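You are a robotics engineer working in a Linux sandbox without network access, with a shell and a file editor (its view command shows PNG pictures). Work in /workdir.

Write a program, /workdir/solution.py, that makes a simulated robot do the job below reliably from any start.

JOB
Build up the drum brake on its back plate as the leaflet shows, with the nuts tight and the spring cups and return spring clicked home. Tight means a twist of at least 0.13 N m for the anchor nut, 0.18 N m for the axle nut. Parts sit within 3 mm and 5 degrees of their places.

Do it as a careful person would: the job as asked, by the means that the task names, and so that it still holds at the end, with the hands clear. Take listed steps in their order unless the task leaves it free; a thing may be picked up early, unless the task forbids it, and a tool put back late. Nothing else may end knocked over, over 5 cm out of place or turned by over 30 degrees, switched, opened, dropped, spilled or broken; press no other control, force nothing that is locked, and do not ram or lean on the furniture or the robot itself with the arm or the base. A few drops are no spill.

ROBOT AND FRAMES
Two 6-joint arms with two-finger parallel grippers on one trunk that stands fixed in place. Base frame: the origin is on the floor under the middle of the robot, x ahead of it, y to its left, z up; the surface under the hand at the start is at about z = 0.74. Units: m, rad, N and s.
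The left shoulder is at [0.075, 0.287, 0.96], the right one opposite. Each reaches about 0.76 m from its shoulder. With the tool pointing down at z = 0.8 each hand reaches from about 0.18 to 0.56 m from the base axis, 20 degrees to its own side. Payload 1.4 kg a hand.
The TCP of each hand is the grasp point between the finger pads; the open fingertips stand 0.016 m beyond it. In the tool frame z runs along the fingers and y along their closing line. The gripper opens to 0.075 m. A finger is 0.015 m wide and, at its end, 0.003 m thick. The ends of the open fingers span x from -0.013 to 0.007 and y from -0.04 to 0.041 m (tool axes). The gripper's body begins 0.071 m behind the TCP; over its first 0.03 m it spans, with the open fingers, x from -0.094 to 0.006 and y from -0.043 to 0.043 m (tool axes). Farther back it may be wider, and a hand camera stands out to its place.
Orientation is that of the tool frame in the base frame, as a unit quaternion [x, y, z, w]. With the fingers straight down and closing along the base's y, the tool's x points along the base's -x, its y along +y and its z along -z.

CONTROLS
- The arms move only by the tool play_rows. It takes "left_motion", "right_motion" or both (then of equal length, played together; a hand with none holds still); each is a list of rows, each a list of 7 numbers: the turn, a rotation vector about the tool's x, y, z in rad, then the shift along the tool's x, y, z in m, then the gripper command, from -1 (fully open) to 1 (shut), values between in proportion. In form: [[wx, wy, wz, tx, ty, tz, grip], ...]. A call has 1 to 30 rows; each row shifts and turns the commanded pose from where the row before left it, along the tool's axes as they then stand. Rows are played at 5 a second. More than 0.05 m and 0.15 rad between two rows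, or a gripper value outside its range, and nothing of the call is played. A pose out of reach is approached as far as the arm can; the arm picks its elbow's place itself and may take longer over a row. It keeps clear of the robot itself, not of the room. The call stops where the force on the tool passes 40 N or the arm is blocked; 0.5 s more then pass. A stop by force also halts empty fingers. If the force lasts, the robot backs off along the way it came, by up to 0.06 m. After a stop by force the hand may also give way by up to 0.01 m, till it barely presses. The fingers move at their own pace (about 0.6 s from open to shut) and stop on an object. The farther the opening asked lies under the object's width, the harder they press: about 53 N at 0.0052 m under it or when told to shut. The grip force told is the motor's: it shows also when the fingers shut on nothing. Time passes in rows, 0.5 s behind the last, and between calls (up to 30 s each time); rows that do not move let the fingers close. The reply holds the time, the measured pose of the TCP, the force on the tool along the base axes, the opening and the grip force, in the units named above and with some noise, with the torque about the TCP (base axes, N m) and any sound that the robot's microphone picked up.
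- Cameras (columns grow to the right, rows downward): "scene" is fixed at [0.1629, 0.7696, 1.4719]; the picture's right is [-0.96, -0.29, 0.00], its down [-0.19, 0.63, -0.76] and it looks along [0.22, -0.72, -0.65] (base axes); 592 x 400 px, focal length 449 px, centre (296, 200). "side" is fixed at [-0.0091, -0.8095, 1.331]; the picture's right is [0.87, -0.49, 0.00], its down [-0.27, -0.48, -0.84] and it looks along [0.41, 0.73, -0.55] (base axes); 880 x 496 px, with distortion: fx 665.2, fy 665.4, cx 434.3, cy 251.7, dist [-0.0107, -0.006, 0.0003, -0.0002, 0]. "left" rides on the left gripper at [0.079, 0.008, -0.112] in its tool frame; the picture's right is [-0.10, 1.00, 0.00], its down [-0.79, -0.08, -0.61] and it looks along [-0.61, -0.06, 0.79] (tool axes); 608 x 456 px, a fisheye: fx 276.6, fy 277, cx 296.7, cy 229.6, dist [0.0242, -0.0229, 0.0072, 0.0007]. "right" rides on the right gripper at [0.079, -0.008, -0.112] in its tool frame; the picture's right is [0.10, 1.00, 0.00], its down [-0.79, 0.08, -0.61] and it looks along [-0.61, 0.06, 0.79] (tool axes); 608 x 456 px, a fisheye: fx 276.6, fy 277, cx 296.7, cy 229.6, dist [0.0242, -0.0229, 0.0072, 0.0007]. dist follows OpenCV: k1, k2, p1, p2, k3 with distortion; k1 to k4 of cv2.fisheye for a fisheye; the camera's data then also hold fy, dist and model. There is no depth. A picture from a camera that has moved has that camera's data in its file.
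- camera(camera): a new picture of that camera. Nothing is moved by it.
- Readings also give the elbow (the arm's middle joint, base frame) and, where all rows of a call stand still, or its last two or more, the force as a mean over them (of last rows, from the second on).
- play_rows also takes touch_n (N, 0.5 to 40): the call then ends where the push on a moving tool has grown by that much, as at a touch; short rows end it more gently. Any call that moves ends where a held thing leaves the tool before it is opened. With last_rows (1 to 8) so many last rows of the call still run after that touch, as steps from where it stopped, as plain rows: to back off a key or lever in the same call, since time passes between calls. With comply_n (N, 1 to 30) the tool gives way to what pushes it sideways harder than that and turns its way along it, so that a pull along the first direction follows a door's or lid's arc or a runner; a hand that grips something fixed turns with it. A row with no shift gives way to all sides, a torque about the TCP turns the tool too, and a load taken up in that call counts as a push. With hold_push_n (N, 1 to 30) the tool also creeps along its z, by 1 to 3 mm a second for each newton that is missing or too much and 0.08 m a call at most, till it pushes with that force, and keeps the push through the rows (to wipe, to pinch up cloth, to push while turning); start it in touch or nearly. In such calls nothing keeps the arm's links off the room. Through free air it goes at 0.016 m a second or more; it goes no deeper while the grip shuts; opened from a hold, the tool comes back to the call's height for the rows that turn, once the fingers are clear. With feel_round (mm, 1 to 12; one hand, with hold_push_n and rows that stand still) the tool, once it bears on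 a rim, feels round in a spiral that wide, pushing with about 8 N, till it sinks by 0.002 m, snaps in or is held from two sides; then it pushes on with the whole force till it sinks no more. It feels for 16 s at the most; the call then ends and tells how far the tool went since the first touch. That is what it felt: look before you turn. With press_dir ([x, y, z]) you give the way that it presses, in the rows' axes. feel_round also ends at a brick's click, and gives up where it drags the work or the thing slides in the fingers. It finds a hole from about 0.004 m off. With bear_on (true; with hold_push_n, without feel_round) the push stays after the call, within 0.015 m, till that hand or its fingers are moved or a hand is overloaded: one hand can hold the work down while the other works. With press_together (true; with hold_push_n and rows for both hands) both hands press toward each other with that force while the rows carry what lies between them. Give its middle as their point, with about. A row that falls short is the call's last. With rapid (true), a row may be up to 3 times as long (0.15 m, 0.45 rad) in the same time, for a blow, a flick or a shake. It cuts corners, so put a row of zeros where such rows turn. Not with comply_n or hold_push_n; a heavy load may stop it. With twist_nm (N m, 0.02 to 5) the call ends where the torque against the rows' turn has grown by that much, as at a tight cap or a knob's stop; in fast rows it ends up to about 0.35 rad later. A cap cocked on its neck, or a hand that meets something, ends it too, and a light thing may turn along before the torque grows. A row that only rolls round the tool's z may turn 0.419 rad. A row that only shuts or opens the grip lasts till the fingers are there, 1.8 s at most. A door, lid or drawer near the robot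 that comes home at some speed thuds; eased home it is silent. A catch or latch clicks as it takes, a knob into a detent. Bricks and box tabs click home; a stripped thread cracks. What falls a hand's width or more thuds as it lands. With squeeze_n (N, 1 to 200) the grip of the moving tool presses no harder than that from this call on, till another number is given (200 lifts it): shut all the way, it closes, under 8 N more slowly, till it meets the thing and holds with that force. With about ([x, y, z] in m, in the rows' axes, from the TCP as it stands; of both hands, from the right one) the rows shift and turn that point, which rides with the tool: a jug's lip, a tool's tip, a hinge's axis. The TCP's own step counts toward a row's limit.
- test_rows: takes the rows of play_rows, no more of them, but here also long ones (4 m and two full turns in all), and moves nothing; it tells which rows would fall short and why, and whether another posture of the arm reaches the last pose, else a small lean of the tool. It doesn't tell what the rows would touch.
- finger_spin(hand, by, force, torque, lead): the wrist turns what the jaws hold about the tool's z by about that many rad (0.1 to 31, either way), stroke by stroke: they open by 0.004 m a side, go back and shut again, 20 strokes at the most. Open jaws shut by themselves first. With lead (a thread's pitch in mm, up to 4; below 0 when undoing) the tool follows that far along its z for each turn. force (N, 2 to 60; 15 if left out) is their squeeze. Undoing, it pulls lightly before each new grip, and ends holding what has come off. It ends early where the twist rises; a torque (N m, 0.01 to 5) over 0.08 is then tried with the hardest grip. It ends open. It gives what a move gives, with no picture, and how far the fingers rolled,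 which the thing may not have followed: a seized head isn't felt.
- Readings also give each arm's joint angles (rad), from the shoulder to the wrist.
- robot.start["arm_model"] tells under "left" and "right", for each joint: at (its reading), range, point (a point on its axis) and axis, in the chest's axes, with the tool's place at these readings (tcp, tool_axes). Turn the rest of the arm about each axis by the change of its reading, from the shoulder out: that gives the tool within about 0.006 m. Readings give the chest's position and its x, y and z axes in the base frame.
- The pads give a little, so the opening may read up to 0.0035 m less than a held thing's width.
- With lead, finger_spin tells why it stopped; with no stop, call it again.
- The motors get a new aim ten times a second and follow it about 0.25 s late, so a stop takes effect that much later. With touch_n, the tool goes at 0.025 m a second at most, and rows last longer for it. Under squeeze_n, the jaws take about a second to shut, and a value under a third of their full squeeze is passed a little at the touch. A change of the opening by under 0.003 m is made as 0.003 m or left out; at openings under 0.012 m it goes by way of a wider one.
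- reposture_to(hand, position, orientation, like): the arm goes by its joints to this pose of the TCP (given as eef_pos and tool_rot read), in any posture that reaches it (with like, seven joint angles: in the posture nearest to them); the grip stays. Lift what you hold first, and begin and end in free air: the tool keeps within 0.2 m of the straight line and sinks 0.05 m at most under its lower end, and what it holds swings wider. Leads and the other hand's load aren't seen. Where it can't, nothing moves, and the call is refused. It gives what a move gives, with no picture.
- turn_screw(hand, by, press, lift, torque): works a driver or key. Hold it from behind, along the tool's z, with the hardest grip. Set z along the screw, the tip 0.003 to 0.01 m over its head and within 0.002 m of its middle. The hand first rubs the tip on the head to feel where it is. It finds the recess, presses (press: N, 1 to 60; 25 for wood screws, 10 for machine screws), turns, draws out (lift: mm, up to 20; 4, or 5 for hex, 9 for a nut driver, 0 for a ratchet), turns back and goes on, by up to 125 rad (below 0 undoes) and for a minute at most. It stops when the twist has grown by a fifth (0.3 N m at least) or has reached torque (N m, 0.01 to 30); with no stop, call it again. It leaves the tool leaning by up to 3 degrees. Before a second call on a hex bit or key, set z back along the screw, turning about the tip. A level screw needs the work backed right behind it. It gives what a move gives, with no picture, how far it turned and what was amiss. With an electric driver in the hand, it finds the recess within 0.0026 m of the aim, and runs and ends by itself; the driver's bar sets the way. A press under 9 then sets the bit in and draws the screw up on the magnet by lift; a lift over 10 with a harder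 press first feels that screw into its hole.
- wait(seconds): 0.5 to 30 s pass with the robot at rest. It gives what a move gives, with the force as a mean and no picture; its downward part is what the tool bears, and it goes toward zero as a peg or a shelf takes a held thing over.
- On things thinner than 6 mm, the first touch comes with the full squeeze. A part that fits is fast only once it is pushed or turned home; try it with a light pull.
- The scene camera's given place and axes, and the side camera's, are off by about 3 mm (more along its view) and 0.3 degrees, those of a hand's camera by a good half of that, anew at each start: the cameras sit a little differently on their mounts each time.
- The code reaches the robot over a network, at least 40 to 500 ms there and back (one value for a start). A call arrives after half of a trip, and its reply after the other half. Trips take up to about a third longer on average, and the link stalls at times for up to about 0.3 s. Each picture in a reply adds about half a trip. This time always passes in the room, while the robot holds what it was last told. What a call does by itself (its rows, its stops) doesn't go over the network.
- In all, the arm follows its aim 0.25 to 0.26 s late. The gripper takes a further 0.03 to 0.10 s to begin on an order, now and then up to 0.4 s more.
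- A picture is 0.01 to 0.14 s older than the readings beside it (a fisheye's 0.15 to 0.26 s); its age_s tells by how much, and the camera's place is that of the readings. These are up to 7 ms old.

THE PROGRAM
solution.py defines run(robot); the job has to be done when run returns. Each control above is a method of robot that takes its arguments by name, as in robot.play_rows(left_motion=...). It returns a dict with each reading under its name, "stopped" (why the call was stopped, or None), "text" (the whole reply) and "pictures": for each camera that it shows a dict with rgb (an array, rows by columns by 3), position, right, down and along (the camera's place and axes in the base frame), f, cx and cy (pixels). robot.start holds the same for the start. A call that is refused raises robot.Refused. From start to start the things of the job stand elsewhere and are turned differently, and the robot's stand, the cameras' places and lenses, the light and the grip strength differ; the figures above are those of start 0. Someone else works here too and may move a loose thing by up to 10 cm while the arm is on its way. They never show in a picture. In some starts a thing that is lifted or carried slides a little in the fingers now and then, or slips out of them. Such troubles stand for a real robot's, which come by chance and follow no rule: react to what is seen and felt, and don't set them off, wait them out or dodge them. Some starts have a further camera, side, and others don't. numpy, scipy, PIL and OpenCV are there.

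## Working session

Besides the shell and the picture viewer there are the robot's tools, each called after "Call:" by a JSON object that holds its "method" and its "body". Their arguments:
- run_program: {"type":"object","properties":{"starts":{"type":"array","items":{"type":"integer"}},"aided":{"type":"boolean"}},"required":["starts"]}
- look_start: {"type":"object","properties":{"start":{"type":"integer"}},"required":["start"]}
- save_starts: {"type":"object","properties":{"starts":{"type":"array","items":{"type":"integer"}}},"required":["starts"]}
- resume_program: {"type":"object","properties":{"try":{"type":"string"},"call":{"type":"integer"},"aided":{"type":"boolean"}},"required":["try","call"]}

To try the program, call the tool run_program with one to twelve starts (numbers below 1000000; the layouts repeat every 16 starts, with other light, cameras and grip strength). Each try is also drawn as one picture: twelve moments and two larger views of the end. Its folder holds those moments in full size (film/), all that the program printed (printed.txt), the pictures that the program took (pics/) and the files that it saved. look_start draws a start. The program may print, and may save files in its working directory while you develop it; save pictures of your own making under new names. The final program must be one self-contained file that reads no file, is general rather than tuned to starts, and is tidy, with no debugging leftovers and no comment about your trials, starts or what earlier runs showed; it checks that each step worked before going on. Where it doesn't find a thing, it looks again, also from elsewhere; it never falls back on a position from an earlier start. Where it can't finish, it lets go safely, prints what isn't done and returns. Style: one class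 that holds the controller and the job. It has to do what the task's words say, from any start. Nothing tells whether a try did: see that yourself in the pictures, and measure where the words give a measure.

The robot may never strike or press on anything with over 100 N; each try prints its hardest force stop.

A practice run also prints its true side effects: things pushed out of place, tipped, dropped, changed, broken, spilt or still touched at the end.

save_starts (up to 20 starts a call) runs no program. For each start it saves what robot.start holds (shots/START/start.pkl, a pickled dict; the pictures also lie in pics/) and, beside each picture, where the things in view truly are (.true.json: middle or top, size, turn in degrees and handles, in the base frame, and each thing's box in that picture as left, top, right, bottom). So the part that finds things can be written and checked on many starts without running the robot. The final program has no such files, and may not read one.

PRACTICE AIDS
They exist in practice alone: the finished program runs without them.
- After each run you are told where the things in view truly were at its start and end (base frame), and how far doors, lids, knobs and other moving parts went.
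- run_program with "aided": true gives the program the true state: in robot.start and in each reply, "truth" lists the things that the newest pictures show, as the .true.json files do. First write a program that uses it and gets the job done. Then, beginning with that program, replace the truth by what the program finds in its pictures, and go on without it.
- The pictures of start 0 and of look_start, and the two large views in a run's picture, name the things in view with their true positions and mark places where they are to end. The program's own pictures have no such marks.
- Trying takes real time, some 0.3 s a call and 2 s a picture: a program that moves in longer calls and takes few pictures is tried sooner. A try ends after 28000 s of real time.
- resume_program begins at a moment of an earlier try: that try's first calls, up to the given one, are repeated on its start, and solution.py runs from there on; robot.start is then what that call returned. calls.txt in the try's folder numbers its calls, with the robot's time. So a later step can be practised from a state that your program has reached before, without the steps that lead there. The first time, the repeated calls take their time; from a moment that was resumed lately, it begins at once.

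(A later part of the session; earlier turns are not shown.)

```bash
cd /workdir && cat src/05_class* src/70_plan*
```

```text
# The arm: joint limits, the dead band that friction gives each joint, and the signs of the dither that beats it.
JOINT_LOW = np.array([-2.583, -1.535, 0.46, -1.535, 0.035, -2.059])
JOINT_HIGH = np.array([3.019, 2.059, 3.054, 1.535, 3.106, 2.059])
JOINT_MIDDLE = np.array([0.3, 0.7, 1.5, 1.0, 1.57, 0.0])
JOINT_HOME = np.array([0.0, 0.38, 1.58, 1.18, 1.35, 0.0])
PLAY = np.array([0.45, 1.5, 0.9, 0.8, 0.8, 0.8]) * DEG
DITHER = np.array([0.55, 1.7, -1.25, 0.85, 0.85, 0.9]) * DEG
STIFFNESS = np.array([80.0, 80.0, 80.0, 10.0, 10.0, 10.0])
SHOULDER = {name: np.array([0.06, -0.3 * SIDE[name], 0.96]) for name in HANDS}
# An arm's errors, their usual values and spreads: joint offsets, sag per rad and backlash; the arm's shift and tilt.
ERROR_UNITS = np.r_[np.full(18, DEG), MM, MM, MM, DEG, DEG]
ARM_MEAN = ERROR_UNITS * np.r_[np.zeros(6), 0, 0.3, -0.15, -0.4, -0.35, 0, -0.19, -0.11, -0.04, -0.06, -0.14, -0.11, -1, 0, 2, 0, -1]
ARM_SPREAD = ERROR_UNITS * np.r_[0.7, 0.8, 0.9, 5, 2.5, 4, 0.2, 0.5, 0.5, 0.4, 0.4, 0.2, np.full(6, 0.08), 2, 2, 2, 0.3, 0.6]
TRUNK = ((0.07, 0.12, 2.0), (0.168, 0.45, 0.862))
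WRIST_TO_TCP = np.array([0.044, 0.0, 0.1663])
FULL_OPENING = 0.075
CAMERA_MOUNT = {"left": (0.079, 0.008, -0.1118, -0.4964, -0.5470, 1.6018),
                "right": (0.079, -0.008, -0.1118, -0.5345, -0.4838, 1.4152)}

# A finger in the tool frame, in mm: along z, the span in x and the thickness; and its two outlines as the camera sees them.
FINGER = np.array([[16, -6, 5.5, 3], [10, -10, 6.5, 3.5], [0, -17, 7, 5], [-10, -24, 8, 6.5], [-30, -38, 9, 13],
                   [-45, -52, 10, 20], [-62, -90, 11, 28]])
FINGER_LINES = (((-0.5, -0.3, 16.4), (-7.5, 0, 13.9), (-13.5, -0.5, 4.9), (-33.5, -0.4, -25.1)),
                ((3.5, 4.7, 14.9), (6.5, 5, -0.1), (7.5, 5.6, -10.1), (8, 8.5, -20.1), (8.5, 12.2, -30.1), (9.5, 17.2, -45.1)))

# Hand stances: x, y toward the hand's own side, z, heading toward that side and tilt (degrees).
PARKED = (0.3, 0.4, 0.98, 15, 5)
DETOURS = ((0.36, 0.2, 1.0, -10, 5), (0.4, 0.05, 1.0, -30, 10), PARKED)
SURVEY = ((0.3, 0.44, 0.95, 10, 3), (0.3, 0.26, 0.95, -10, 3), (0.3, 0.07, 0.95, -25, 5), (0.43, 0.07, 0.95, -25, 18),
          (0.45, 0.25, 0.95, -20, 14), (0.45, 0.43, 0.95, 15, 16), (0.57, 0.41, 0.95, 5, 33), (0.57, 0.25, 0.95, -10, 32),
          (0.54, 0.08, 0.95, -20, 35))

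# The patches of the table that a hand looks over again: x from the plate, and y toward the hand's own side.
PATCHES = ((-0.13, 0.43), (0, 0.43), (0.13, 0.43), (0.13, 0.29), (0, 0.29), (-0.13, 0.29), (-0.13, 0.15), (0, 0.15), (0.13, 0.15),
           (0.05, 0.02), (-0.13, 0.02))

TABLE_GUESS = 0.74
PLATE_HEIGHT = 0.05
BOARD_HEIGHT = 0.012
WORK_AREA = (0.17, 0.85, -0.65, 0.65)
MAP_CELL = 0.002
BLOB_FLOOR = 0.15
ROAMING = 0.13

# Places on the plate, the left shoe and the left board, in mm.
SIDES = (1, -1)
ANCHOR_PIN = (-80, 24)
STEADY_PIN = (0, 88)
ROLLER_PIN = (81.9, 22.3)
SPRING_POST = (45.5, 71.8)
CAM_HOLE = (82, 0)
CAM_HEAD = np.array([(9.3, -21), (9.3, 7.9), (5.7, 16), (-1, 20.4)])
TABLE_EDGES = (-200, -410)
CAMSHAFT_HOLDER = (60.2, 15.3)
SPRING_BLOCKS = (-138.4, 0, 16)
COIL_RADIUS = 6.35
COIL_END = 42
RING_RISE = 4.2
RING_WIRE = 1.25
RAG_HEAP = ((0, 110), (25, 102), (50, 85), (75, 60))

# Each kind of part: how many, its colour, its order of symmetry about z (0: round), whether either end may be up,
# and the tilts (degrees, about its y) at which it lies still.
KINDS = {name: Record(count=count, colour=colour, order=order, reversible=reversible, rests=rests)
         for name, count, colour, order, reversible, rests in (
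             ("anchor bush", 2, "brass", 0, True, (0, 90)),
             ("cam bush", 1, "brass", 0, False, (0, 180, 74, 86)),
             ("left shoe", 1, "grey", 1, False, (0,)),
             ("right shoe", 1, "grey", 1, False, (0,)),
             ("camshaft", 1, "grey", 2, False, (0, 180, 86)),
             ("roller", 2, "grey", 0, True, (0, 90)),
             ("link", 1, "grey", 2, True, (0,)),
             ("anchor nut", 2, "grey", 6, True, (0, 90)),
             ("steady spring", 2, "blue", 0, True, (0, 90)),
             ("cup", 2, "grey", 0, False, (0, 180, 90)),
             ("return spring", 1, "red", 2, False, (0, 75, 180)),
             ("hub", 1, "grey", 0, False, (0,)),
             ("washer", 1, "grey", 0, True, (0,)),
             ("axle nut", 1, "brass", 6, True, (0, 90)))}
CLIPS = ("cup", "return spring")
ROUND_THE_CAM = ("camshaft", "roller", "return spring")
LARGE = ("left shoe", "right shoe", "hub", "return spring", "link", "camshaft")

# Where each kind can be pinched, in mm: the point, a direction, the width, and whether the fingers close along
# that direction or anywhere across it.
X, Y, Z = np.eye(3)
ALONG, ACROSS = True, False
FLATS = [(np.cos(angle), np.sin(angle), 0) for angle in np.arange(0, 180, 60) * DEG]
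WALL = [np.array([np.cos(angle), np.sin(angle), 0]) for angle in np.array([84, 90, 96]) * DEG]
PINCHES = {
    "anchor bush": [((0, 0, 10.5), Z, 17, ACROSS), ((0, 0, 9.5), Z, 19, ALONG)],
    "cam bush": [((0, 0, 18), Z, 28, ACROSS), ((0, 0, 5), Z, 18.4, ACROSS), ((0, 0, 10.5), Z, 21, ALONG)],
    "left shoe": [(110.75 * way + 27 * Z, way, 7.5, ALONG) for way in WALL],
    "right shoe": [(-110.75 * way + 27 * Z, way, 7.5, ALONG) for way in WALL],
    "camshaft": [((0, 0, 46), X, 18.6, ALONG), ((0, 0, 44), (0.09, 0.996, 0), 40.8, ALONG), ((0, 0, 15), Z, 13, ACROSS)],
    "roller": [((0, 0, 9), Z, 20.7, ACROSS), ((0, 0, 7), Z, 14, ALONG)],
    "link": [((0, y, z), X, 24, ALONG) for y, z in ((0, 5.5), (22, 3), (-22, 3))],
    "anchor nut": [((0, 0, 6), way, 16.8, ALONG) for way in FLATS] + [((0, 0, 4.9), Y, 19.4, ALONG), ((0, 0, 4.9), Z, 9.8, ALONG)],
    "steady spring": [((0, 0, 8), Z, 15.6, ACROSS)],
    "cup": [((0, 0, 5), Z, 18.8, ACROSS), ((0, 0, 4.6), Z, 9.2, ALONG)],
    "return spring": [((0, y, 0), Y, 12.8, ACROSS) for y in (0, 16, -16, 30, -30)],
    "hub": [((0, 0, 41), Z, 46.6, ACROSS)],
    "washer": [((0, 0, 3), Z, 36, ACROSS)],
    "axle nut": [((0, 0, 7.5), way, 24, ALONG) for way in FLATS] + [((0, 0, 6.5), Y, 27.7, ALONG), ((0, 0, 6.5), Z, 13, ALONG)]}
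CAM_PINCHES = [((0, 0, 45), way, 2 * np.abs(CAM_HEAD @ way[:2]).max(), ALONG)
               for way in [(np.sin(angle), np.cos(angle), 0) for angle in np.array([-30, -24, -14, 5, 31, 90]) * DEG]]
PAD = np.array([0, 0, 10.5 * MM])
TILTS = np.r_[np.arange(-40, 45, 5), 45, np.arange(47.5, 54, 1.25), 55, 57.5, 60] * DEG
# Where room is short, a pinch may be moved ahead and up by so many mm.
NUDGES = ((0, 0), (0, 2), (3, 0), (-3, 0), (0, 4), (3, 3), (-3, 3), (0, 6), (-3, 6), (0, 8), (-4, 8), (0, 12))
# How far back the hand may slant on its first way up from a pinch, as from under the plate's rim.
SLANTS = (0, 0.02, 0.04)
# The tries to get a part onto its pin: the steps by which the aim is moved ahead and aside, and whether the part leans.
TRIES = ((0, 0, True), (0, 0, True), (0, 0, False), (1, 0, True), (-1, 0, True), (0, 0, True), (0, 1, False), (0, -1, False))

# The nuts are run down in a light grip, which slips before the plate would turn, and are then tried with a set torque.
THREAD_PITCH = 1.5 * MM
THREAD_LENGTH = 9 * MM
SPANNER_PLAY = 14 * MM
SPANNER_SQUEEZE = 15
PROOF_TORQUE = {"anchor nut": 0.33, "axle nut": 0.4}
CLICK_FORCES = (20, 24, 28)

EDGE_FLOOR = 2.5
GRAIN_FLOOR = 5.0
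EDGE_NOISE = 0.7
# A colour's stain: the two channels whose ratio tells it from wood, where the stain begins, how soon it is full,
# and within how many mm of a part it counts as that part's.
STAINS = {"grey": (2, 0, 0.05, 0.33, 5), "blue": (2, 0, 0.3, 0.5, 5), "brass": (1, 2, 0.1, 0.35, 5), "red": (0, 1, 0.12, 0.3, 20)}
# How much a grey face stains, by the upward part of the ray that it mirrors.
SHEEN = ((-1, 0.25), (0.15, 1))


class BrakeBuilder:
    """Controller and job: sees the parts, plans the grips and builds up the brake."""

    def __init__(self, robot):
        self.robot = robot
        self.hands = [self.make_hand(name) for name in HANDS]
        self.snapped, self.cam_square = False, True
        self.take_reply(robot.start)
        self.shapes = self.make_shapes()
        self.plate = Record(kind="plate", shape=self.shapes["plate"], pose=self.frame((0.5, 0, TABLE_GUESS + PLATE_HEIGHT)))
        self.plate_guess = self.plate.pose[:3, 3].copy()
        self.surroundings = self.body("surroundings", self.plate.pose)
        self.site, self.spent, self.stops, self.done = None, [], 0, 0
        self.boards, self.loose, self.mounted, self.sightings = [], [], [], []


    # ------------------------------------------------------------------ planning grips

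    def strain(self, hand, poses, opening, bodies, load=None):
        """How near each tool pose comes to the joints' limits and to other things; infinite where it can't be taken."""
        joints = self.solve(hand, poses)
        slack = (self.slack(joints) - 0.04) / 0.25
        strain, reached = np.full(len(poses), np.inf), slack > 0
        if reached.any():
            room, fingers = self.gaps(hand, joints[reached], opening, bodies, load, 0.014, alone=True)
            shares = np.array([slack[reached], room[:, fingers].min(1) / 0.005, (room[:, ~fingers].min(1) - 0.0015) / 0.01])
            lean = self.tilt(poses[reached])
            total = (np.maximum(1 - shares, 0) ** 2).sum(0) + 0.5 * (lean - 10 * DEG) ** 2 + 0.04 * joints[reached, 5] ** 2
            total += 2 * poses[reached, 2, 1] ** 2
            strain[reached] = np.where(shares.min(0) > 0, total, np.inf)
        return strain

    def pinch_poses(self, part, point, direction, width, along):
        """The tool poses that pinch a part at a point, closing nearly level, at every tilt."""
        point, direction = self.carry(part.pose, np.multiply(point, MM)), part.pose[:3, :3] @ direction
        if along:
            closings = [direction] if abs(direction[2]) < 0.3 else []
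        elif abs(direction[2]) > 0.99:
            closings = self.spin(2, np.arange(0, np.pi, 15 * DEG))[:, :, 0]
        else:
            level = np.cross(direction, UP) / np.linalg.norm(direction[:2])
            leans = np.arange(-36, 37, 12) * DEG if part.kind == "return spring" else [0]
            closings = [level * np.cos(lean) + np.cross(direction, level) * np.sin(lean) for lean in leans]
        turns = [np.zeros((0, 3, 3))]
        for closing in (*closings, *np.negative(closings)):
            down = (closing * closing[2] - UP) / np.linalg.norm(closing[:2])
            turns.append(np.c_[np.cross(closing, down), closing, down] @ self.spin(1, -TILTS))
        turns = np.concatenate(turns)
        poses = self.frames(point - turns @ PAD, turns)
        floor = self.floor_under(point[None], [self.plate, *self.boards])[0]
        poses[:, 2, 3] += np.clip(floor + 1.5 * MM - self.tip_height(poses), 0, 5 * MM)
        fingers = self.finger_balls((width + 3) * MM)
        centres = fingers[:, :3] @ np.swapaxes(turns, 1, 2) + poses[:, None, :3, 3]
        return poses[(self.distance([part], centres, 0.015) - fingers[:, 3]).min(1, initial=1) > 0]

    def tip_height(self, poses):
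        """How high the lowest point of the fingers is."""
        tips = self.finger_balls(0)[:20]
        return (poses[:, 2, :3] @ tips[:, :3].T - tips[:, 3]).min(1) + poses[:, 2, 3]

    @staticmethod
    def lifted(poses, up, back=0.0):
        """The tool poses moved up, and back against their heading."""
        moved = poses.copy()
        moved[..., :3, 3] += UP * up + np.cross(UP, poses[..., :3, 1]) * back
        return moved

    def can_rise(self, hand, poses, opening, bodies, back=0.0):
        """Whether the hand has the reach and the room to go up from each pose: straight, or at first slanting back."""
        free = np.ones(len(poses), bool)
        for up, share in ((0.013, 0.5), (0.026, 1), (0.05, 1), (0.075, 1)) if back else ((0.03, 0),):
            joints = self.solve(hand, self.lifted(poses, up, back * share))
            free &= self.slack(joints) > 0.02
            if free.any():
                free[free] = self.gaps(hand, joints[free], opening, bodies, limit=0.005, alone=True)[0].min(1) > MM
        return free

    def pinch_strains(self, hand, poses, width, bodies, slants):
        """For each pose, the least strain with which the fingers close on a width, and the opening and slant that go with it."""
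        spares, shut = np.array([18, 12, 7]) * MM, self.strain(hand, poses, width, bodies)
        backs, strains = np.full(len(poses), np.inf), np.full((3, len(poses)), np.inf)
        for back in slants:
            unsure = np.flatnonzero(np.isfinite(shut) & np.isinf(backs))
            backs[unsure[self.can_rise(hand, poses[unsure], width + spares[-1], bodies, back)]] = back
        free = np.isfinite(backs)
        for row, spare, toll in zip(strains, spares, (0, 0.25, 0.8)):
            row[free] = np.maximum(shut[free], self.strain(hand, poses[free], width + spare, bodies)) + toll + 30 * backs[free]
        return strains.min(0), width + spares[strains.argmin(0)], backs

    def headroom(self, part, point, flat):
        """How high the fingertips may stay and still grip a part: under its top, or under the axis of one that could roll out."""
        if part.kind == "return spring" or abs(part.pose[2, 2]) < 0.7 and not flat:
            return self.carry(part.pose, np.multiply(point, MM))[2] - 3.5 * MM
        return self.carry(part.pose, part.shape.balls[:, :3])[:, 2].max() - 4 * MM

    def staleness(self, poses):
        """How much harder each tool pose counts for being like one that has been tried for this place already."""
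        return sum(np.exp(-(((poses - pose) * [1, 1, 1, 15]) ** 2).sum((-2, -1)) / 0.3) for pose in self.spent)

    def picks(self, part, nudges=NUDGES[:1], pinches=None):
        """The ways in which either hand can take a part, the easiest first."""
        picks, others, points = [], self.obstacles(part), self.carry(part.pose, part.shape.balls[:, :3])
        slants = SLANTS[1:] if self.floor_under(points, [self.plate]).max() > points[:, 2].max() else SLANTS
        for (point, direction, width, along), hand in product(pinches or PINCHES[part.kind], self.hands):
            plain, best = self.pinch_poses(part, point, direction, width, along), {}
            room = np.maximum(self.headroom(part, point, along and direction[2]) - self.tip_height(plain), 0.1 * MM) / MM
            for ahead, up in nudges:
                tolls = (ahead / 6) ** 2 + 0.05 * up + 1.2 * (up / room) ** 2
                worth = [k for k in np.flatnonzero(up <= room) if k not in best or best[k].strain > tolls[k] + 0.9]
                poses = plain[worth]
                poses[:, :3, 3] += (np.cross(poses[:, :3, 1], UP) * ahead + UP * up) * MM
                for k, pose, strain, opening, back in zip(worth, poses, *self.pinch_strains(hand, poses, width * MM, others, slants)):
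                    if strain + tolls[k] < (best[k].strain if k in best else np.inf):
                        best[k] = Record(hand=hand, pose=pose, grip=self.inverse(pose) @ part.pose, width=width * MM,
                                         opening=opening, back=back, strain=strain + tolls[k])
            picks += best.values()
        for pick in picks:
            pick.strain += self.staleness(pick.pose)
        return sorted(picks, key=lambda pick: pick.strain)

    def likenesses(self, kind):
        """The moves of a part onto itself."""
        traits = KINDS[kind]
        order = 24 if traits.order in (0, 6) else traits.order
        moves = self.frames(np.zeros(3), self.spin(2, np.arange(order) * 2 * np.pi / order))
        flip = self.frame(2 * self.shapes[kind].centre[2] * UP, (np.pi, 0, 0))
        return np.concatenate([moves, moves @ flip]) if traits.reversible else moves

    def best_mount(self, hand, grip, width, place, bodies):
        """The easiest way to bring a held part to its place: strain, the part's pose, and the height at which to let go."""
        seats = place.pose @ self.likenesses(place.kind)
        poses = seats @ self.inverse(grip)
        usable = self.slack(self.solve(hand, self.frame(UP * (place.levels[0] + 0.012)) @ poses)) > 0.02
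        best = np.inf, None, 0.0
        for drop in place.drops if usable.any() else ():
            toll = (drop - place.drops[0]) * 60
            if toll < best[0]:
                strains = self.strain(hand, self.frame(UP * drop) @ poses[usable], width + 4 * MM, bodies) + toll
                strains += self.staleness(poses[usable])
                best = min(best, (strains.min(), seats[usable][strains.argmin()], drop), key=lambda entry: entry[0])
        return best

    def direct_pick(self, part, picks, place, least):
        """The pick from which a part goes straight to its place with the least strain, if there is one under that."""
        best, tried, bodies = None, {}, self.obstacles(part)
        for pick in picks:
            if pick.strain < least:
                alike = pick.grip[:3, 2] if KINDS[part.kind].order in (0, 6) else pick.grip[:3, :3].ravel()
                key = (pick.hand.name, pick.width, *np.round(alike, 2), *np.round(pick.grip[:3, 3], 3))
                if key not in tried:
                    tried[key] = self.best_mount(pick.hand, pick.grip, pick.width, place, bodies)[0]
                if pick.strain + tried[key] < least:
                    best, least = pick, pick.strain + tried[key]
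        self.least = least  #dev
        return best

    def berths(self, part, turn, bodies):
        """The poses, of a part so turned and then at any yaw, in which it has room and level ground to itself."""
        x, y = np.meshgrid(np.arange(-0.15, 0.141, 0.02), np.arange(-0.38, 0.381, 0.02))
        spots = self.carry(self.plate.pose, np.c_[x.ravel(), y.ravel(), np.zeros(x.size)])
        spots[:, 2] = self.floor_under(spots, [self.plate, *self.boards])
        spots = spots[(spots[:, 0] > 0.285) & (spots[:, 2] < self.plate.pose[2, 3] - 0.02)]
        spots = spots[self.distance(bodies, spots + UP * 11 * MM) > 9 * MM]
        laid = self.laid(part.kind, turn, np.zeros(2), 0)
        outline = self.carry(laid.pose, laid.shape.balls[::len(laid.shape.balls) // 40, :3]) * [1, 1, 0]
        if "shoe" not in part.kind:
            outline = np.vstack([outline, np.c_[self.arc(22)[::9] * MM, np.zeros(13)]])
        moves = self.frames(spots[:, None], self.spin(2, np.arange(0, 360, 15) * DEG)).reshape(-1, 4, 4)
        points = outline @ np.swapaxes(moves[:, :3, :3], 1, 2) + moves[:, None, :3, 3]
        level = np.abs(self.floor_under(points, [self.plate, *self.boards]) - points[..., 2]).max(1) < 2 * MM
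        roomy = self.distance(bodies, points[level] + UP * 11 * MM, 0.01).min(1, initial=1) > 9 * MM
        return moves[level][roomy] @ laid.pose

    def resting(self, kind, turn):
        """The tilt into which a part drops from a turn on level ground, and the angle that it drops through."""
        traits = KINDS[kind]
        tilt = np.arccos(np.clip(abs(turn[2, 2]) if traits.reversible else turn[2, 2], -1, 1)) / DEG
        rest = min(traits.rests, key=lambda rest: abs(rest - tilt))
        askew = np.arcsin(min(abs(turn[2, 1]), 1)) / DEG if traits.order in (1, 2) else 0
        return rest, max(abs(rest - tilt) * (3 if kind == "camshaft" and rest == 0 else 1), askew)

    def set_downs(self, part, picks, place):
        """Ways to pick a part and put it down nearer upright, or handier for mounting; the most promising first."""
        bodies, options, order = self.obstacles(part), {}, KINDS[part.kind].order
        for pick in picks:
            for tilt in TILTS if abs(pick.pose[2, 1]) < 0.1 else ():
                rest, fall = self.resting(part.kind, self.tool_turn(0, tilt) @ pick.grip[:3, :3])
                cost = pick.strain + (fall / 12) ** 2 + max(abs(tilt - 5 * DEG) / DEG - 35, 0) / 8
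                if fall < 24:
                    options.setdefault((rest, pick.hand.name), []).append((cost, pick, tilt))
        nearest = self.nearer_hand(place)
        for (rest, _), entries in sorted(options.items(), key=lambda item: item[0][0] + min(entry[0] for entry in item[1])):
            for _, pick, tilt in sorted(entries, key=lambda entry: entry[0])[:3]:
                seats = self.berths(part, self.tool_turn(0, tilt) @ pick.grip[:3, :3], bodies)
                poses = seats @ self.inverse(pick.grip)
                strains = self.strain(pick.hand, self.frame(UP * 2 * MM) @ poses, pick.width + 10 * MM, bodies)
                free = np.flatnonzero(np.isfinite(strains))
                strains[free[~self.can_rise(pick.hand, poses[free], pick.width + 10 * MM, bodies)]] = np.inf
                strains += np.abs(np.linalg.norm(poses[:, :2, 3] - nearest.shoulder[:2], axis=1) - 0.36) * 6
                if order in (1, 2) and rest == 0:
                    strains -= 0.5 * np.cos(order * (self.heading(seats) - self.heading(place.pose)))
                for _ in range(3):
                    if np.isfinite(strains).any():
                        index = strains.argmin()
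                        yield pick, seats[index], self.settled(self.body(part.kind, seats[index]), rest)
                        strains[np.abs((poses - poses[index]) * [1, 1, 1, 6]).max((1, 2)) < 0.4] = np.inf

    def settled(self, part, rest):
        """A part after it has dropped into a rest tilt."""
        axis = part.pose[:3, 2] * (np.sign(part.pose[2, 2] + 1e-9) if KINDS[part.kind].reversible else 1)
        hinge = np.cross(UP, axis) / (np.linalg.norm(axis[:2]) + 1e-9)
        turn = self.frame(turn=hinge * (rest * DEG - np.arccos(np.clip(axis[2], -1, 1))))[:3, :3] @ part.pose[:3, :3]
        return self.laid(part.kind, turn, self.middle(part), self.lowest(part))

    def hangings(self, part, picks):
        """Ways to lay the return spring across its two blocks, where it rolls upright by itself."""
        hung = self.body(part.kind, self.boards[0].pose @ self.frame(np.add(SPRING_BLOCKS, (0, 0, RING_WIRE - RING_RISE)) * MM))
        rolls = np.arange(-120, 121, 10) * DEG
        rises = (RING_RISE * (1 - np.cos(rolls) + np.abs(np.sin(rolls)))) * MM
        seats = hung.pose @ self.frames(np.c_[-RING_RISE * MM * np.sin(rolls), 0 * rolls, rises], self.spin(1, rolls))
        seats = np.concatenate([seats, seats @ self.frame(turn=(0, 0, np.pi))])
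        options = []
        for pick in picks[:60]:
            strains = self.strain(pick.hand, seats @ self.inverse(pick.grip), pick.width + 10 * MM, self.obstacles(part))
            strains += pick.strain + np.tile(rolls, 2) ** 2
            options.append((strains.min(), pick, seats[strains.argmin()]))
        for strain, pick, seat in sorted(options, key=lambda option: option[0])[:1]:
            if np.isfinite(strain):
                yield pick, seat, hung

    def plan(self, part, picks, place, detours, bearable):
        """The first pick on a way to mount a part, and where to put it down in between (None: nowhere)."""
        pick = self.direct_pick(part, picks, place, bearable)
        if pick or not detours:
            return pick, None
        moves = self.set_downs(part, picks, place)
        if part.kind == "return spring":
            moves = chain(self.hangings(part, picks), (move for move in moves if move[2].pose[2, 2] < 0.9))
        loose = self.loose
        for pick, seat, result in islice(moves, 12 // detours):
            self.loose = [body for body in loose if body is not part]
            onward = self.plan(result, self.picks(result), place, detours - 1, bearable - 0.6)[0]
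            self.loose = loose
            if onward:
                return pick, seat
        return None, None

    def best_plan(self, part, place):
        """A plan for a part that is easy on the arm, or else any that there is."""
        picks = self.picks(part, NUDGES)
        plans = (self.plan(part, picks, place, *terms) for terms in ((1, 2.6), (1, np.inf), (2, np.inf)))
        return next((plan for plan in plans if plan[0]), (None, None))
```

```bash
cd /workdir && cat src/80_handle*
```

```text
    # ------------------------------------------------------------------ taking and leaving parts

    def line(self, hand, pose, step=4 * MM):
        """Rows of true joint angles along a straight way from where the tool is to a pose."""
        start = self.tool_pose(hand)
        turn = self.twist(self.inverse(start) @ pose)[3:]
        count = int(max(np.linalg.norm((pose - start)[:3, 3]) / step, np.linalg.norm(turn) / 0.06)) + 1
        shares = np.linspace(0, 1, count + 1)[1:, None]
        return self.solve(hand, self.frames(start[:3, 3] + shares * (pose - start)[:3, 3],
                                            start[:3, :3] @ Rotation.from_rotvec(shares * turn).as_matrix()))

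    def rise(self, hand, height):
        """Lifts the hand straight up, at first slowly."""
        rows = self.spaced(hand, self.raised(hand, self.tool_pose(hand), height), 0.08)
        self.glide((hand, np.vstack([rows[:4], rows[4::3], rows[-1:]])))

    def shut(self, hand, width, squeeze=200):
        """Closes the fingers gently on something of that width; tells whether they hold it."""
        if hand.opening > width + 8 * MM:
            self.set_opening(hand, width + 4 * MM)
        self.set_opening(hand, 0, squeeze_n=squeeze)
        self.note("shut", hand.name, width / MM, hand.width / MM, self.reply[hand.name + "_finger_force"])  #dev
        return -4 * MM < hand.width - width < 2 * MM

    def resight(self, part, view):
        """Corrects a loose part's pose by a picture from just above; tells whether it still lies there."""
        fit = self.home_in(part, view, 0.01, 1.3 * MM, 0.005, self.obstacles(part))
        self.note("resight", part.kind, fit.score, (fit.pose - part.pose)[:3, 3] / MM)  #dev
        self.last_fit = fit  #dev
        there = fit.score > 0.15 and np.linalg.norm(self.middle(fit) - self.middle(part)) < 0.012
        part.pose = fit.pose if there else part.pose
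        return there

    def hover(self, pick):
        """Brings the open fingers over a pick."""
        self.spent.append(pick.pose)
        self.park(self.other(pick.hand))
        self.open_to(pick.hand, pick.opening)
        self.travel(pick.hand, self.lifted(pick.pose, 0.026, pick.back))

    def take(self, part, pick):
        """Looks at a part once more, grips it and lifts it; tells whether the hand has it."""
        hand, part.seen = pick.hand, False
        again = any(np.linalg.norm((pose - pick.pose)[:3, 3]) < 0.015 for pose in self.spent)
        self.tag = "take " + part.kind  #dev
        self.hover(pick)
        view = self.look(hand)
        if not self.resight(part, view) and not again and self.clearest([view], part, 1):
            return False
        pose = part.pose @ self.inverse(pick.grip)
        self.settle(hand, pose, 2 * MM, self.led(hand, self.line(hand, pose)))
        if self.shut(hand, pick.width):
            self.loose = [other for other in self.loose if other is not part]
            hand.held, hand.hold, hand.grip = part, hand.width, pick.grip.copy()
            hand.grip[[0, 2], 3] = (self.inverse(self.tool_pose(hand)) @ part.pose)[[0, 2], 3]
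            hand.grasp = hand.grip
        else:
            self.set_opening(hand, pick.opening)
        if pick.back:
            self.glide((hand, self.line(hand, self.lifted(pose, 0.026, pick.back))))
        self.rise(hand, 0.04)
        return self.holding(hand)

    def holding(self, hand):
        """Whether the hand still has its part; one that is gone is listed where it may have fallen."""
        if hand.held and hand.width < hand.hold - 3.5 * MM:
            self.note("LOST", hand.held.kind, hand.width / MM)  #dev
            self.list_loose(self.grounded(self.body(hand.held.kind, self.tool_pose(hand) @ hand.grip)))
            hand.held = None
        return hand.held is not None

    def list_loose(self, part):
        part.seen, part.odds = False, {part.kind: 1.0}
        self.loose.append(part)

    def sight_held(self, hand, view):
        """Fits the held part's place in the fingers to a view; it may have slid or swung between the pads."""
        tool, others = view.pose @ self.inverse(hand.mount), self.obstacles()[:1]
        if hand.held.kind == "return spring":
            return self.sight_held_spring(hand, view, tool)
        pivot, fits = tool @ self.frame(PAD), []
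        spread = np.array([2 * MM, 0.5 * MM, 2 * MM, 0.7 * DEG, 1.5 * DEG, 0.7 * DEG])
        for swing in (None, 0, -7, 7, -15, 15):
            body = self.body(hand.held.kind, pivot @ self.frame(turn=Y * (swing or 0) * DEG) @ self.frame(-PAD) @ hand.grasp)
            if swing is not None:
                self.snap(body, view, 0.008, tool[:3, [0, 2]].T * [[0.8], [1]])
            found = self.fit([body], [view], pivot, spread, (4, 3, 2, 1.2, 0.8), others)
            fits.append((found.score - (0 if swing is None else 0.05 + 0.003 * abs(swing)), found, self.inverse(tool) @ body.pose))
        merit, found, start = max(fits, key=lambda entry: entry[0])
        self.note("held", hand.held.kind, np.array([f[0] for f in fits]), np.r_[found.state[:3] / MM, found.state[3:] / DEG])  #dev
        if merit > 0.15:
            hand.grasp, hand.grip = start, self.inverse(tool) @ found.move @ tool @ start

    def sight_held_spring(self, hand, view, tool):
        body = self.body(hand.held.kind, tool @ hand.grasp)
        pivot, spread = self.frame(self.carry(tool, PAD), body.pose[:3, :3]), (0.7 * MM, 2 * MM, 1.5 * MM, 0.025, 0.06, 0.02)
        match = self.align(self.close_up_of(view, body, 0.01, ()), body, spread, pivot, (6, 4, 3, 2, 1.5, 1.2))
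        self.note("held spring", match, self.twist(self.inverse(tool @ hand.grasp) @ body.pose) * [1e3, 1e3, 1e3, 57, 57, 57])  #dev
        if match > 0.78:
            hand.grip = self.inverse(tool) @ body.pose

    def locate(self, hand):
        """Takes a picture and makes the arm's model agree with the plate in it; follows the plate if it has slid."""
        view = self.look(hand)
        held = [self.body(hand.held.kind, self.tool_pose(hand) @ hand.grip)] if hand.held else []
        sighting = self.sight_plate(view, 6, held) or self.sight_plate(view, 40, held, least=0.25)
        if sighting:
            self.repose(view)
            x, y, _, _, _, yaw = self.twist(self.inverse(self.plate.pose) @ view.pose @ self.inverse(sighting.camera))
            self.note("located", sighting.score, np.array([x / MM, y / MM, yaw / DEG]))  #dev
            if np.hypot(x, y) > 12 * MM or abs(yaw) > 3 * DEG:
                self.note("PLATE MOVED")  #dev
                move = self.plate.pose @ self.frame((x, y, 0), UP * yaw) @ self.inverse(self.plate.pose)
                for body in (self.plate, self.site, *self.mounted):
                    body.pose = move @ body.pose
            view.pose = self.plate.pose @ sighting.camera
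            hand.local = hand.local + self.solve(hand, view.pose @ self.inverse(hand.mount)) - self.true_joints(hand)
        return view

    def let_go(self, hand):
        """Opens the fingers as wide as there is room for, and draws the hand up."""
        joints, others = self.true_joints(hand)[None], self.obstacles()
        rooms = {}
        for spare in np.array([16, 12, 8, 5]) * MM:
            room, fingers = self.gaps(hand, joints + self.solve(hand, self.frame(UP * 2 * MM) @ self.tool_pose(hand)) - joints[0],
                                      hand.width + spare, others, limit=0.003, alone=True)
            rooms[spare] = room[0, fingers].min() + 0.1 * spare
        self.set_opening(hand, hand.width + max(rooms, key=rooms.get))
        hand.held = None
        self.rise(hand, 0.045)

    def set_down(self, hand, pose):
        """Stands the held part on what is under a pose and lists it as loose again."""
        kind = hand.held.kind
        place = Record(kind=kind, pose=pose, foot=self.shapes[kind].centre)
        self.tag = "set down " + kind  #dev
        self.travel(hand, self.over(hand, place, UP * 0.015))
        if self.holding(hand):
            self.sight_held(hand, self.look(hand))
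            self.settle(hand, self.over(hand, place, UP * 5 * MM))
            self.work(hand, [self.pushing(hand, place, UP * z * MM, push=-UP * (z < 0)) for z in (4, 3, 2, 1, 0, -1, -1.5, -1.5, -1.5)])
            self.relax(hand)
        if self.holding(hand):
            self.let_go(hand)
            part = self.body(kind, pose)
            self.list_loose(self.settled(part, self.resting(kind, pose[:3, :3])[0]))

    def put_aside(self, hand):
        """Sets down what the hand holds: where there is room, or else where it was taken."""
        part = hand.held
        pick = Record(hand=hand, pose=self.frame(turn=DOWN), grip=hand.grip, width=hand.width, strain=0)
        self.set_down(hand, next((seat for _, seat, _ in self.set_downs(part, [pick], self.site)), part.pose))

    # ------------------------------------------------------------------ fitting parts by feel

    def over(self, hand, place, shift, turn=(0, 0, 0)):
        """The tool's pose with the held part shifted from its place, and turned about its foot."""
        foot = self.carry(place.pose, place.foot)
        return self.frame(foot + shift, turn) @ self.frame(-foot) @ place.pose @ self.inverse(hand.grip)

    def offset(self, hand, place):
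        """How far the held part's foot is from its place."""
        return self.carry(self.tool_pose(hand) @ hand.grip, place.foot) - self.carry(place.pose, place.foot)

    def pushing(self, hand, place, shift, turn=(0, 0, 0), push=(0, 0, 0)):
        """The command at which the part, shifted and turned from its place, pushes with a force at its foot."""
        joints = self.aim_for(hand, self.solve(hand, self.over(hand, place, shift, turn)))
        return joints + self.strain_for(hand, joints, self.carry(hand.grip, place.foot), np.asarray(push, float))

    def work(self, hand, rows, dither=1.15, **options):
        """Plays commands in touch with the work, with a dither that keeps the joints from sticking."""
        return self.play((hand, self.shaken(np.array(rows), dither, dither)), **options)

    def relax(self, hand):
        """Takes the push off the hand, where it is."""
        self.play((hand, np.linspace(hand.command, hand.joints, 4)[1:]))

    def line_up(self, hand, place):
        """Brings the held part just over its place, by sight; tells whether it has got there."""
        stops = self.stops
        self.travel(hand, self.forward(hand, self.raised(hand, self.over(hand, place, UP * (place.levels[0] + 0.012)), 0.01)[-1]))
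        for last in (False, True):
            if self.holding(hand) and self.stops < stops + 2:
                self.sight_held(hand, self.locate(hand))
                self.note("offset", (self.offset(hand, place) - UP * place.levels[0]) / MM)  #dev
                if not last:
                    self.settle(hand, self.over(hand, place, UP * (place.levels[0] + 6 * MM)))
        return self.holding(hand) and self.stops < stops + 2

    def sweeps(self, hand, place, level):
        """The ways in which there is room and reach to sweep the leaning part onto its place, the best first."""
        if not place.lean:
            return []
        ahead = self.over(hand, place, UP * level)[:3, 0] * [-1, -1, 0] * np.sign(place.lean)
        ahead /= np.linalg.norm(ahead)
        ways = place.ways or [ahead, -ahead, np.cross(UP, ahead), np.cross(ahead, UP)]
        poses = [self.over(hand, place, UP * level - way * 4 * MM, np.cross(way, UP) * place.lean) for way in ways]
        strains = self.strain(hand, np.array(poses), hand.width, self.obstacles()) + 0.15 * np.arange(len(ways))
        return [ways[index] for index in np.argsort(strains)[:np.isfinite(strains).sum()]]

    def peck(self, hand, place, mouth):
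        """Sets the part straight down on a pin's top or a hole's mouth, whose chamfer may lead it in."""
        self.settle(hand, self.over(hand, place, mouth + UP * 4 * MM), 1.6 * MM)
        self.work(hand, [self.pushing(hand, place, mouth + UP * z * MM) for z in range(3, -5, -1)]
                  + [self.pushing(hand, place, mouth - UP * 4 * MM, push=-UP * force) for force in (1, 2, 3, 3, 3, 3, 3, 3)], 1.3)
        self.note("pecked", (self.offset(hand, place) - mouth) / MM)  #dev

    def thread(self, hand, place, mouth, way):
        """Leans the part, sweeps it along a way over a pin's top or a hole's mouth until it catches, and rights it."""
        turn, start = np.cross(way, UP) * place.lean, mouth - way * 4 * MM
        self.settle(hand, self.over(hand, place, start + UP * 5 * MM, turn), 3 * MM)
        self.work(hand, [self.pushing(hand, place, start + UP * z * MM, turn) for z in (4, 3, 2, 1, 0, -1, -2, -2)]
                  + [self.pushing(hand, place, start - UP * 2 * MM, turn, -UP * 3)] * 4, 1.3)
        self.note("touched", (self.offset(hand, place) - mouth) / MM, way)  #dev
        shares = np.minimum(np.linspace(0, 1.3, 14), 1)
        self.work(hand, [self.pushing(hand, place, start + (mouth - start) * share - UP * 3 * MM, turn, way * 3 * share - UP * 4)
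                         for share in shares]
                  + [self.pushing(hand, place, mouth - UP * (3 + 3 * share) * MM, turn * (1 - share), way * (3 - 3 * share ** 3) - UP * 4)
                     for share in shares], 1.1)
        self.note("swept", (self.offset(hand, place) - mouth) / MM)  #dev

    def lower(self, hand, place, height):
        """Lets the part down along its pin to a height over its place."""
        here = self.offset(hand, place)
        heights = np.r_[np.arange(here[2], height, -2.5 * MM)[1:], np.full(5, height)]
        self.work(hand, [self.pushing(hand, place, np.r_[here[:2], z], push=-UP * 2) for z in heights], 1.3)
        self.note("lowered", self.offset(hand, place) / MM, height / MM)  #dev

    def wiggle(self, hand, place, push):
        """Pushes the part to all four sides; gives the middle of where it went and how far apart that was."""
        here, ends = self.offset(hand, place), []
        ahead = self.tool_pose(hand)[:3, 1] * [1, 1, 0]
        for way in (np.cross(ahead, UP), np.cross(UP, ahead), ahead, -ahead):
            self.work(hand, [self.pushing(hand, place, here, push=way * 2.5 * share - UP * push) for share in (0.3, 0.7, 1, 1, 1, 1)], 1.0)
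            ends.append(self.offset(hand, place))
        centre, apart = np.mean(ends, axis=0), max(np.linalg.norm((ends[0] - ends[1])[:2]), np.linalg.norm((ends[2] - ends[3])[:2]))
        self.work(hand, [self.pushing(hand, place, centre, push=-UP * push)] * 4)
        self.note("wiggled", centre / MM, apart / MM, *(np.array(ends) - centre) / MM)  #dev
        return centre, apart

    def stir(self, hand, place, height, push=4):
        """Presses the part down while it is moved round and twisted a little, so that it drops into its seat."""
        here = np.r_[self.offset(hand, place)[:2], height]
        steps = np.arange(56)
        size = np.minimum(np.minimum(steps + 1, steps[::-1]) / 8, 1)
        self.work(hand, [self.pushing(hand, place, here, UP * 3.5 * DEG * share * np.sin(step * 0.27),
                                      np.array([np.cos(step * 0.65), np.sin(step * 0.65), 0]) * 2.5 * share - UP * push)
                         for step, share in zip(steps, size)], 1.0)
        self.note("stirred", self.offset(hand, place) / MM)  #dev

    def draw_up(self, hand, place, height):
        """Draws the part back up along its pin."""
        here = self.offset(hand, place)
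        self.work(hand, [self.pushing(hand, place, np.r_[here[:2], z]) for z in np.r_[np.arange(here[2], height, 2.5 * MM), height]], 1.3)

    def caught(self, hand, place, level, floor):
        """Lets the part down from a level and feels whether a pin guides it; a clip is then pressed home."""
        if place.kind in CLIPS:
            here = self.offset(hand, place)
            return self.snapped or here[2] < level - MM and np.linalg.norm(here[:2]) < 6 * MM and self.click_home(hand, place)
        probe = max(floor, level - 12 * MM)
        self.lower(hand, place, probe)
        here = self.offset(hand, place)
        if not self.holding(hand) or here[2] > max(probe + 3.5 * MM, (probe + level) / 2) or np.linalg.norm(here[:2]) > 11 * MM:
            return False
        centre, apart = self.wiggle(hand, place, 1.5)
        place.pin = np.r_[centre[:2], floor]
        return apart < 8 * MM + place.play and np.linalg.norm(centre[:2]) < 9 * MM

    def centre(self, hand, place):
        """Holds a part that is loose on its pin in the middle of its play, just clear of its seat."""
        for _ in range(8):
            self.settle(hand, self.over(hand, place, place.pin + UP * MM), np.inf)
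            self.note("centred", (self.offset(hand, place) - place.pin) / MM)  #dev
            if np.linalg.norm((self.offset(hand, place) - place.pin)[:2]) < 1.1 * MM:
                break

    def engage(self, hand, place, level, floor):
        """Gets the part onto a pin or step that it meets at a level, and down to a floor; tells whether it is on."""
        ways, stops = self.sweeps(hand, place, level), self.stops
        for attempt, (ahead, aside, leaning) in enumerate(TRIES):
            across = self.tool_pose(hand)[:3, 1] * [1, 1, 0]
            slip = (np.cross(across, UP) * ahead + across * aside) * (level == place.levels[0])
            if leaning and ways:
                self.thread(hand, place, UP * level + slip * 4 * MM, ways[attempt % len(ways)])
            else:
                self.peck(hand, place, UP * level + slip * 2.2 * MM)
            if self.holding(hand) and self.caught(hand, place, level, floor):
                if floor < level - 12 * MM:
                    self.lower(hand, place, floor)
                return self.holding(hand)
            if self.holding(hand):
                self.draw_up(hand, place, level + 8 * MM)
            if not self.holding(hand) or self.stops > stops + 3:
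                return False
            self.sight_held(hand, self.locate(hand))
        return False

    def put_on(self, hand, place):
        """Puts the held part onto its place, short of letting go; tells whether it is on."""
        self.tag = "mount " + place.kind  #dev
        self.snapped = False
        self.sight_held(hand, self.look(hand))
        _, seat, drop = self.best_mount(hand, hand.grip, hand.width, place, self.obstacles())
        if seat is None:
            _, seat, drop = self.best_mount(hand, hand.grasp, hand.width, place, self.obstacles())
        if seat is None:
            return False
        if seat[2, 2] < 0:
            flip = self.likenesses(place.kind)[len(self.likenesses(place.kind)) // 2]
            seat, hand.grip, hand.grasp = seat @ flip, hand.grip @ flip, hand.grasp @ flip
        place.pose = seat
        self.spent.append(seat @ self.inverse(hand.grip))
        floors = [level + 6 * MM for level in place.levels[1:]] + [drop]
        return self.line_up(hand, place) and all(self.engage(hand, place, *stage) for stage in zip(place.levels, floors))
```

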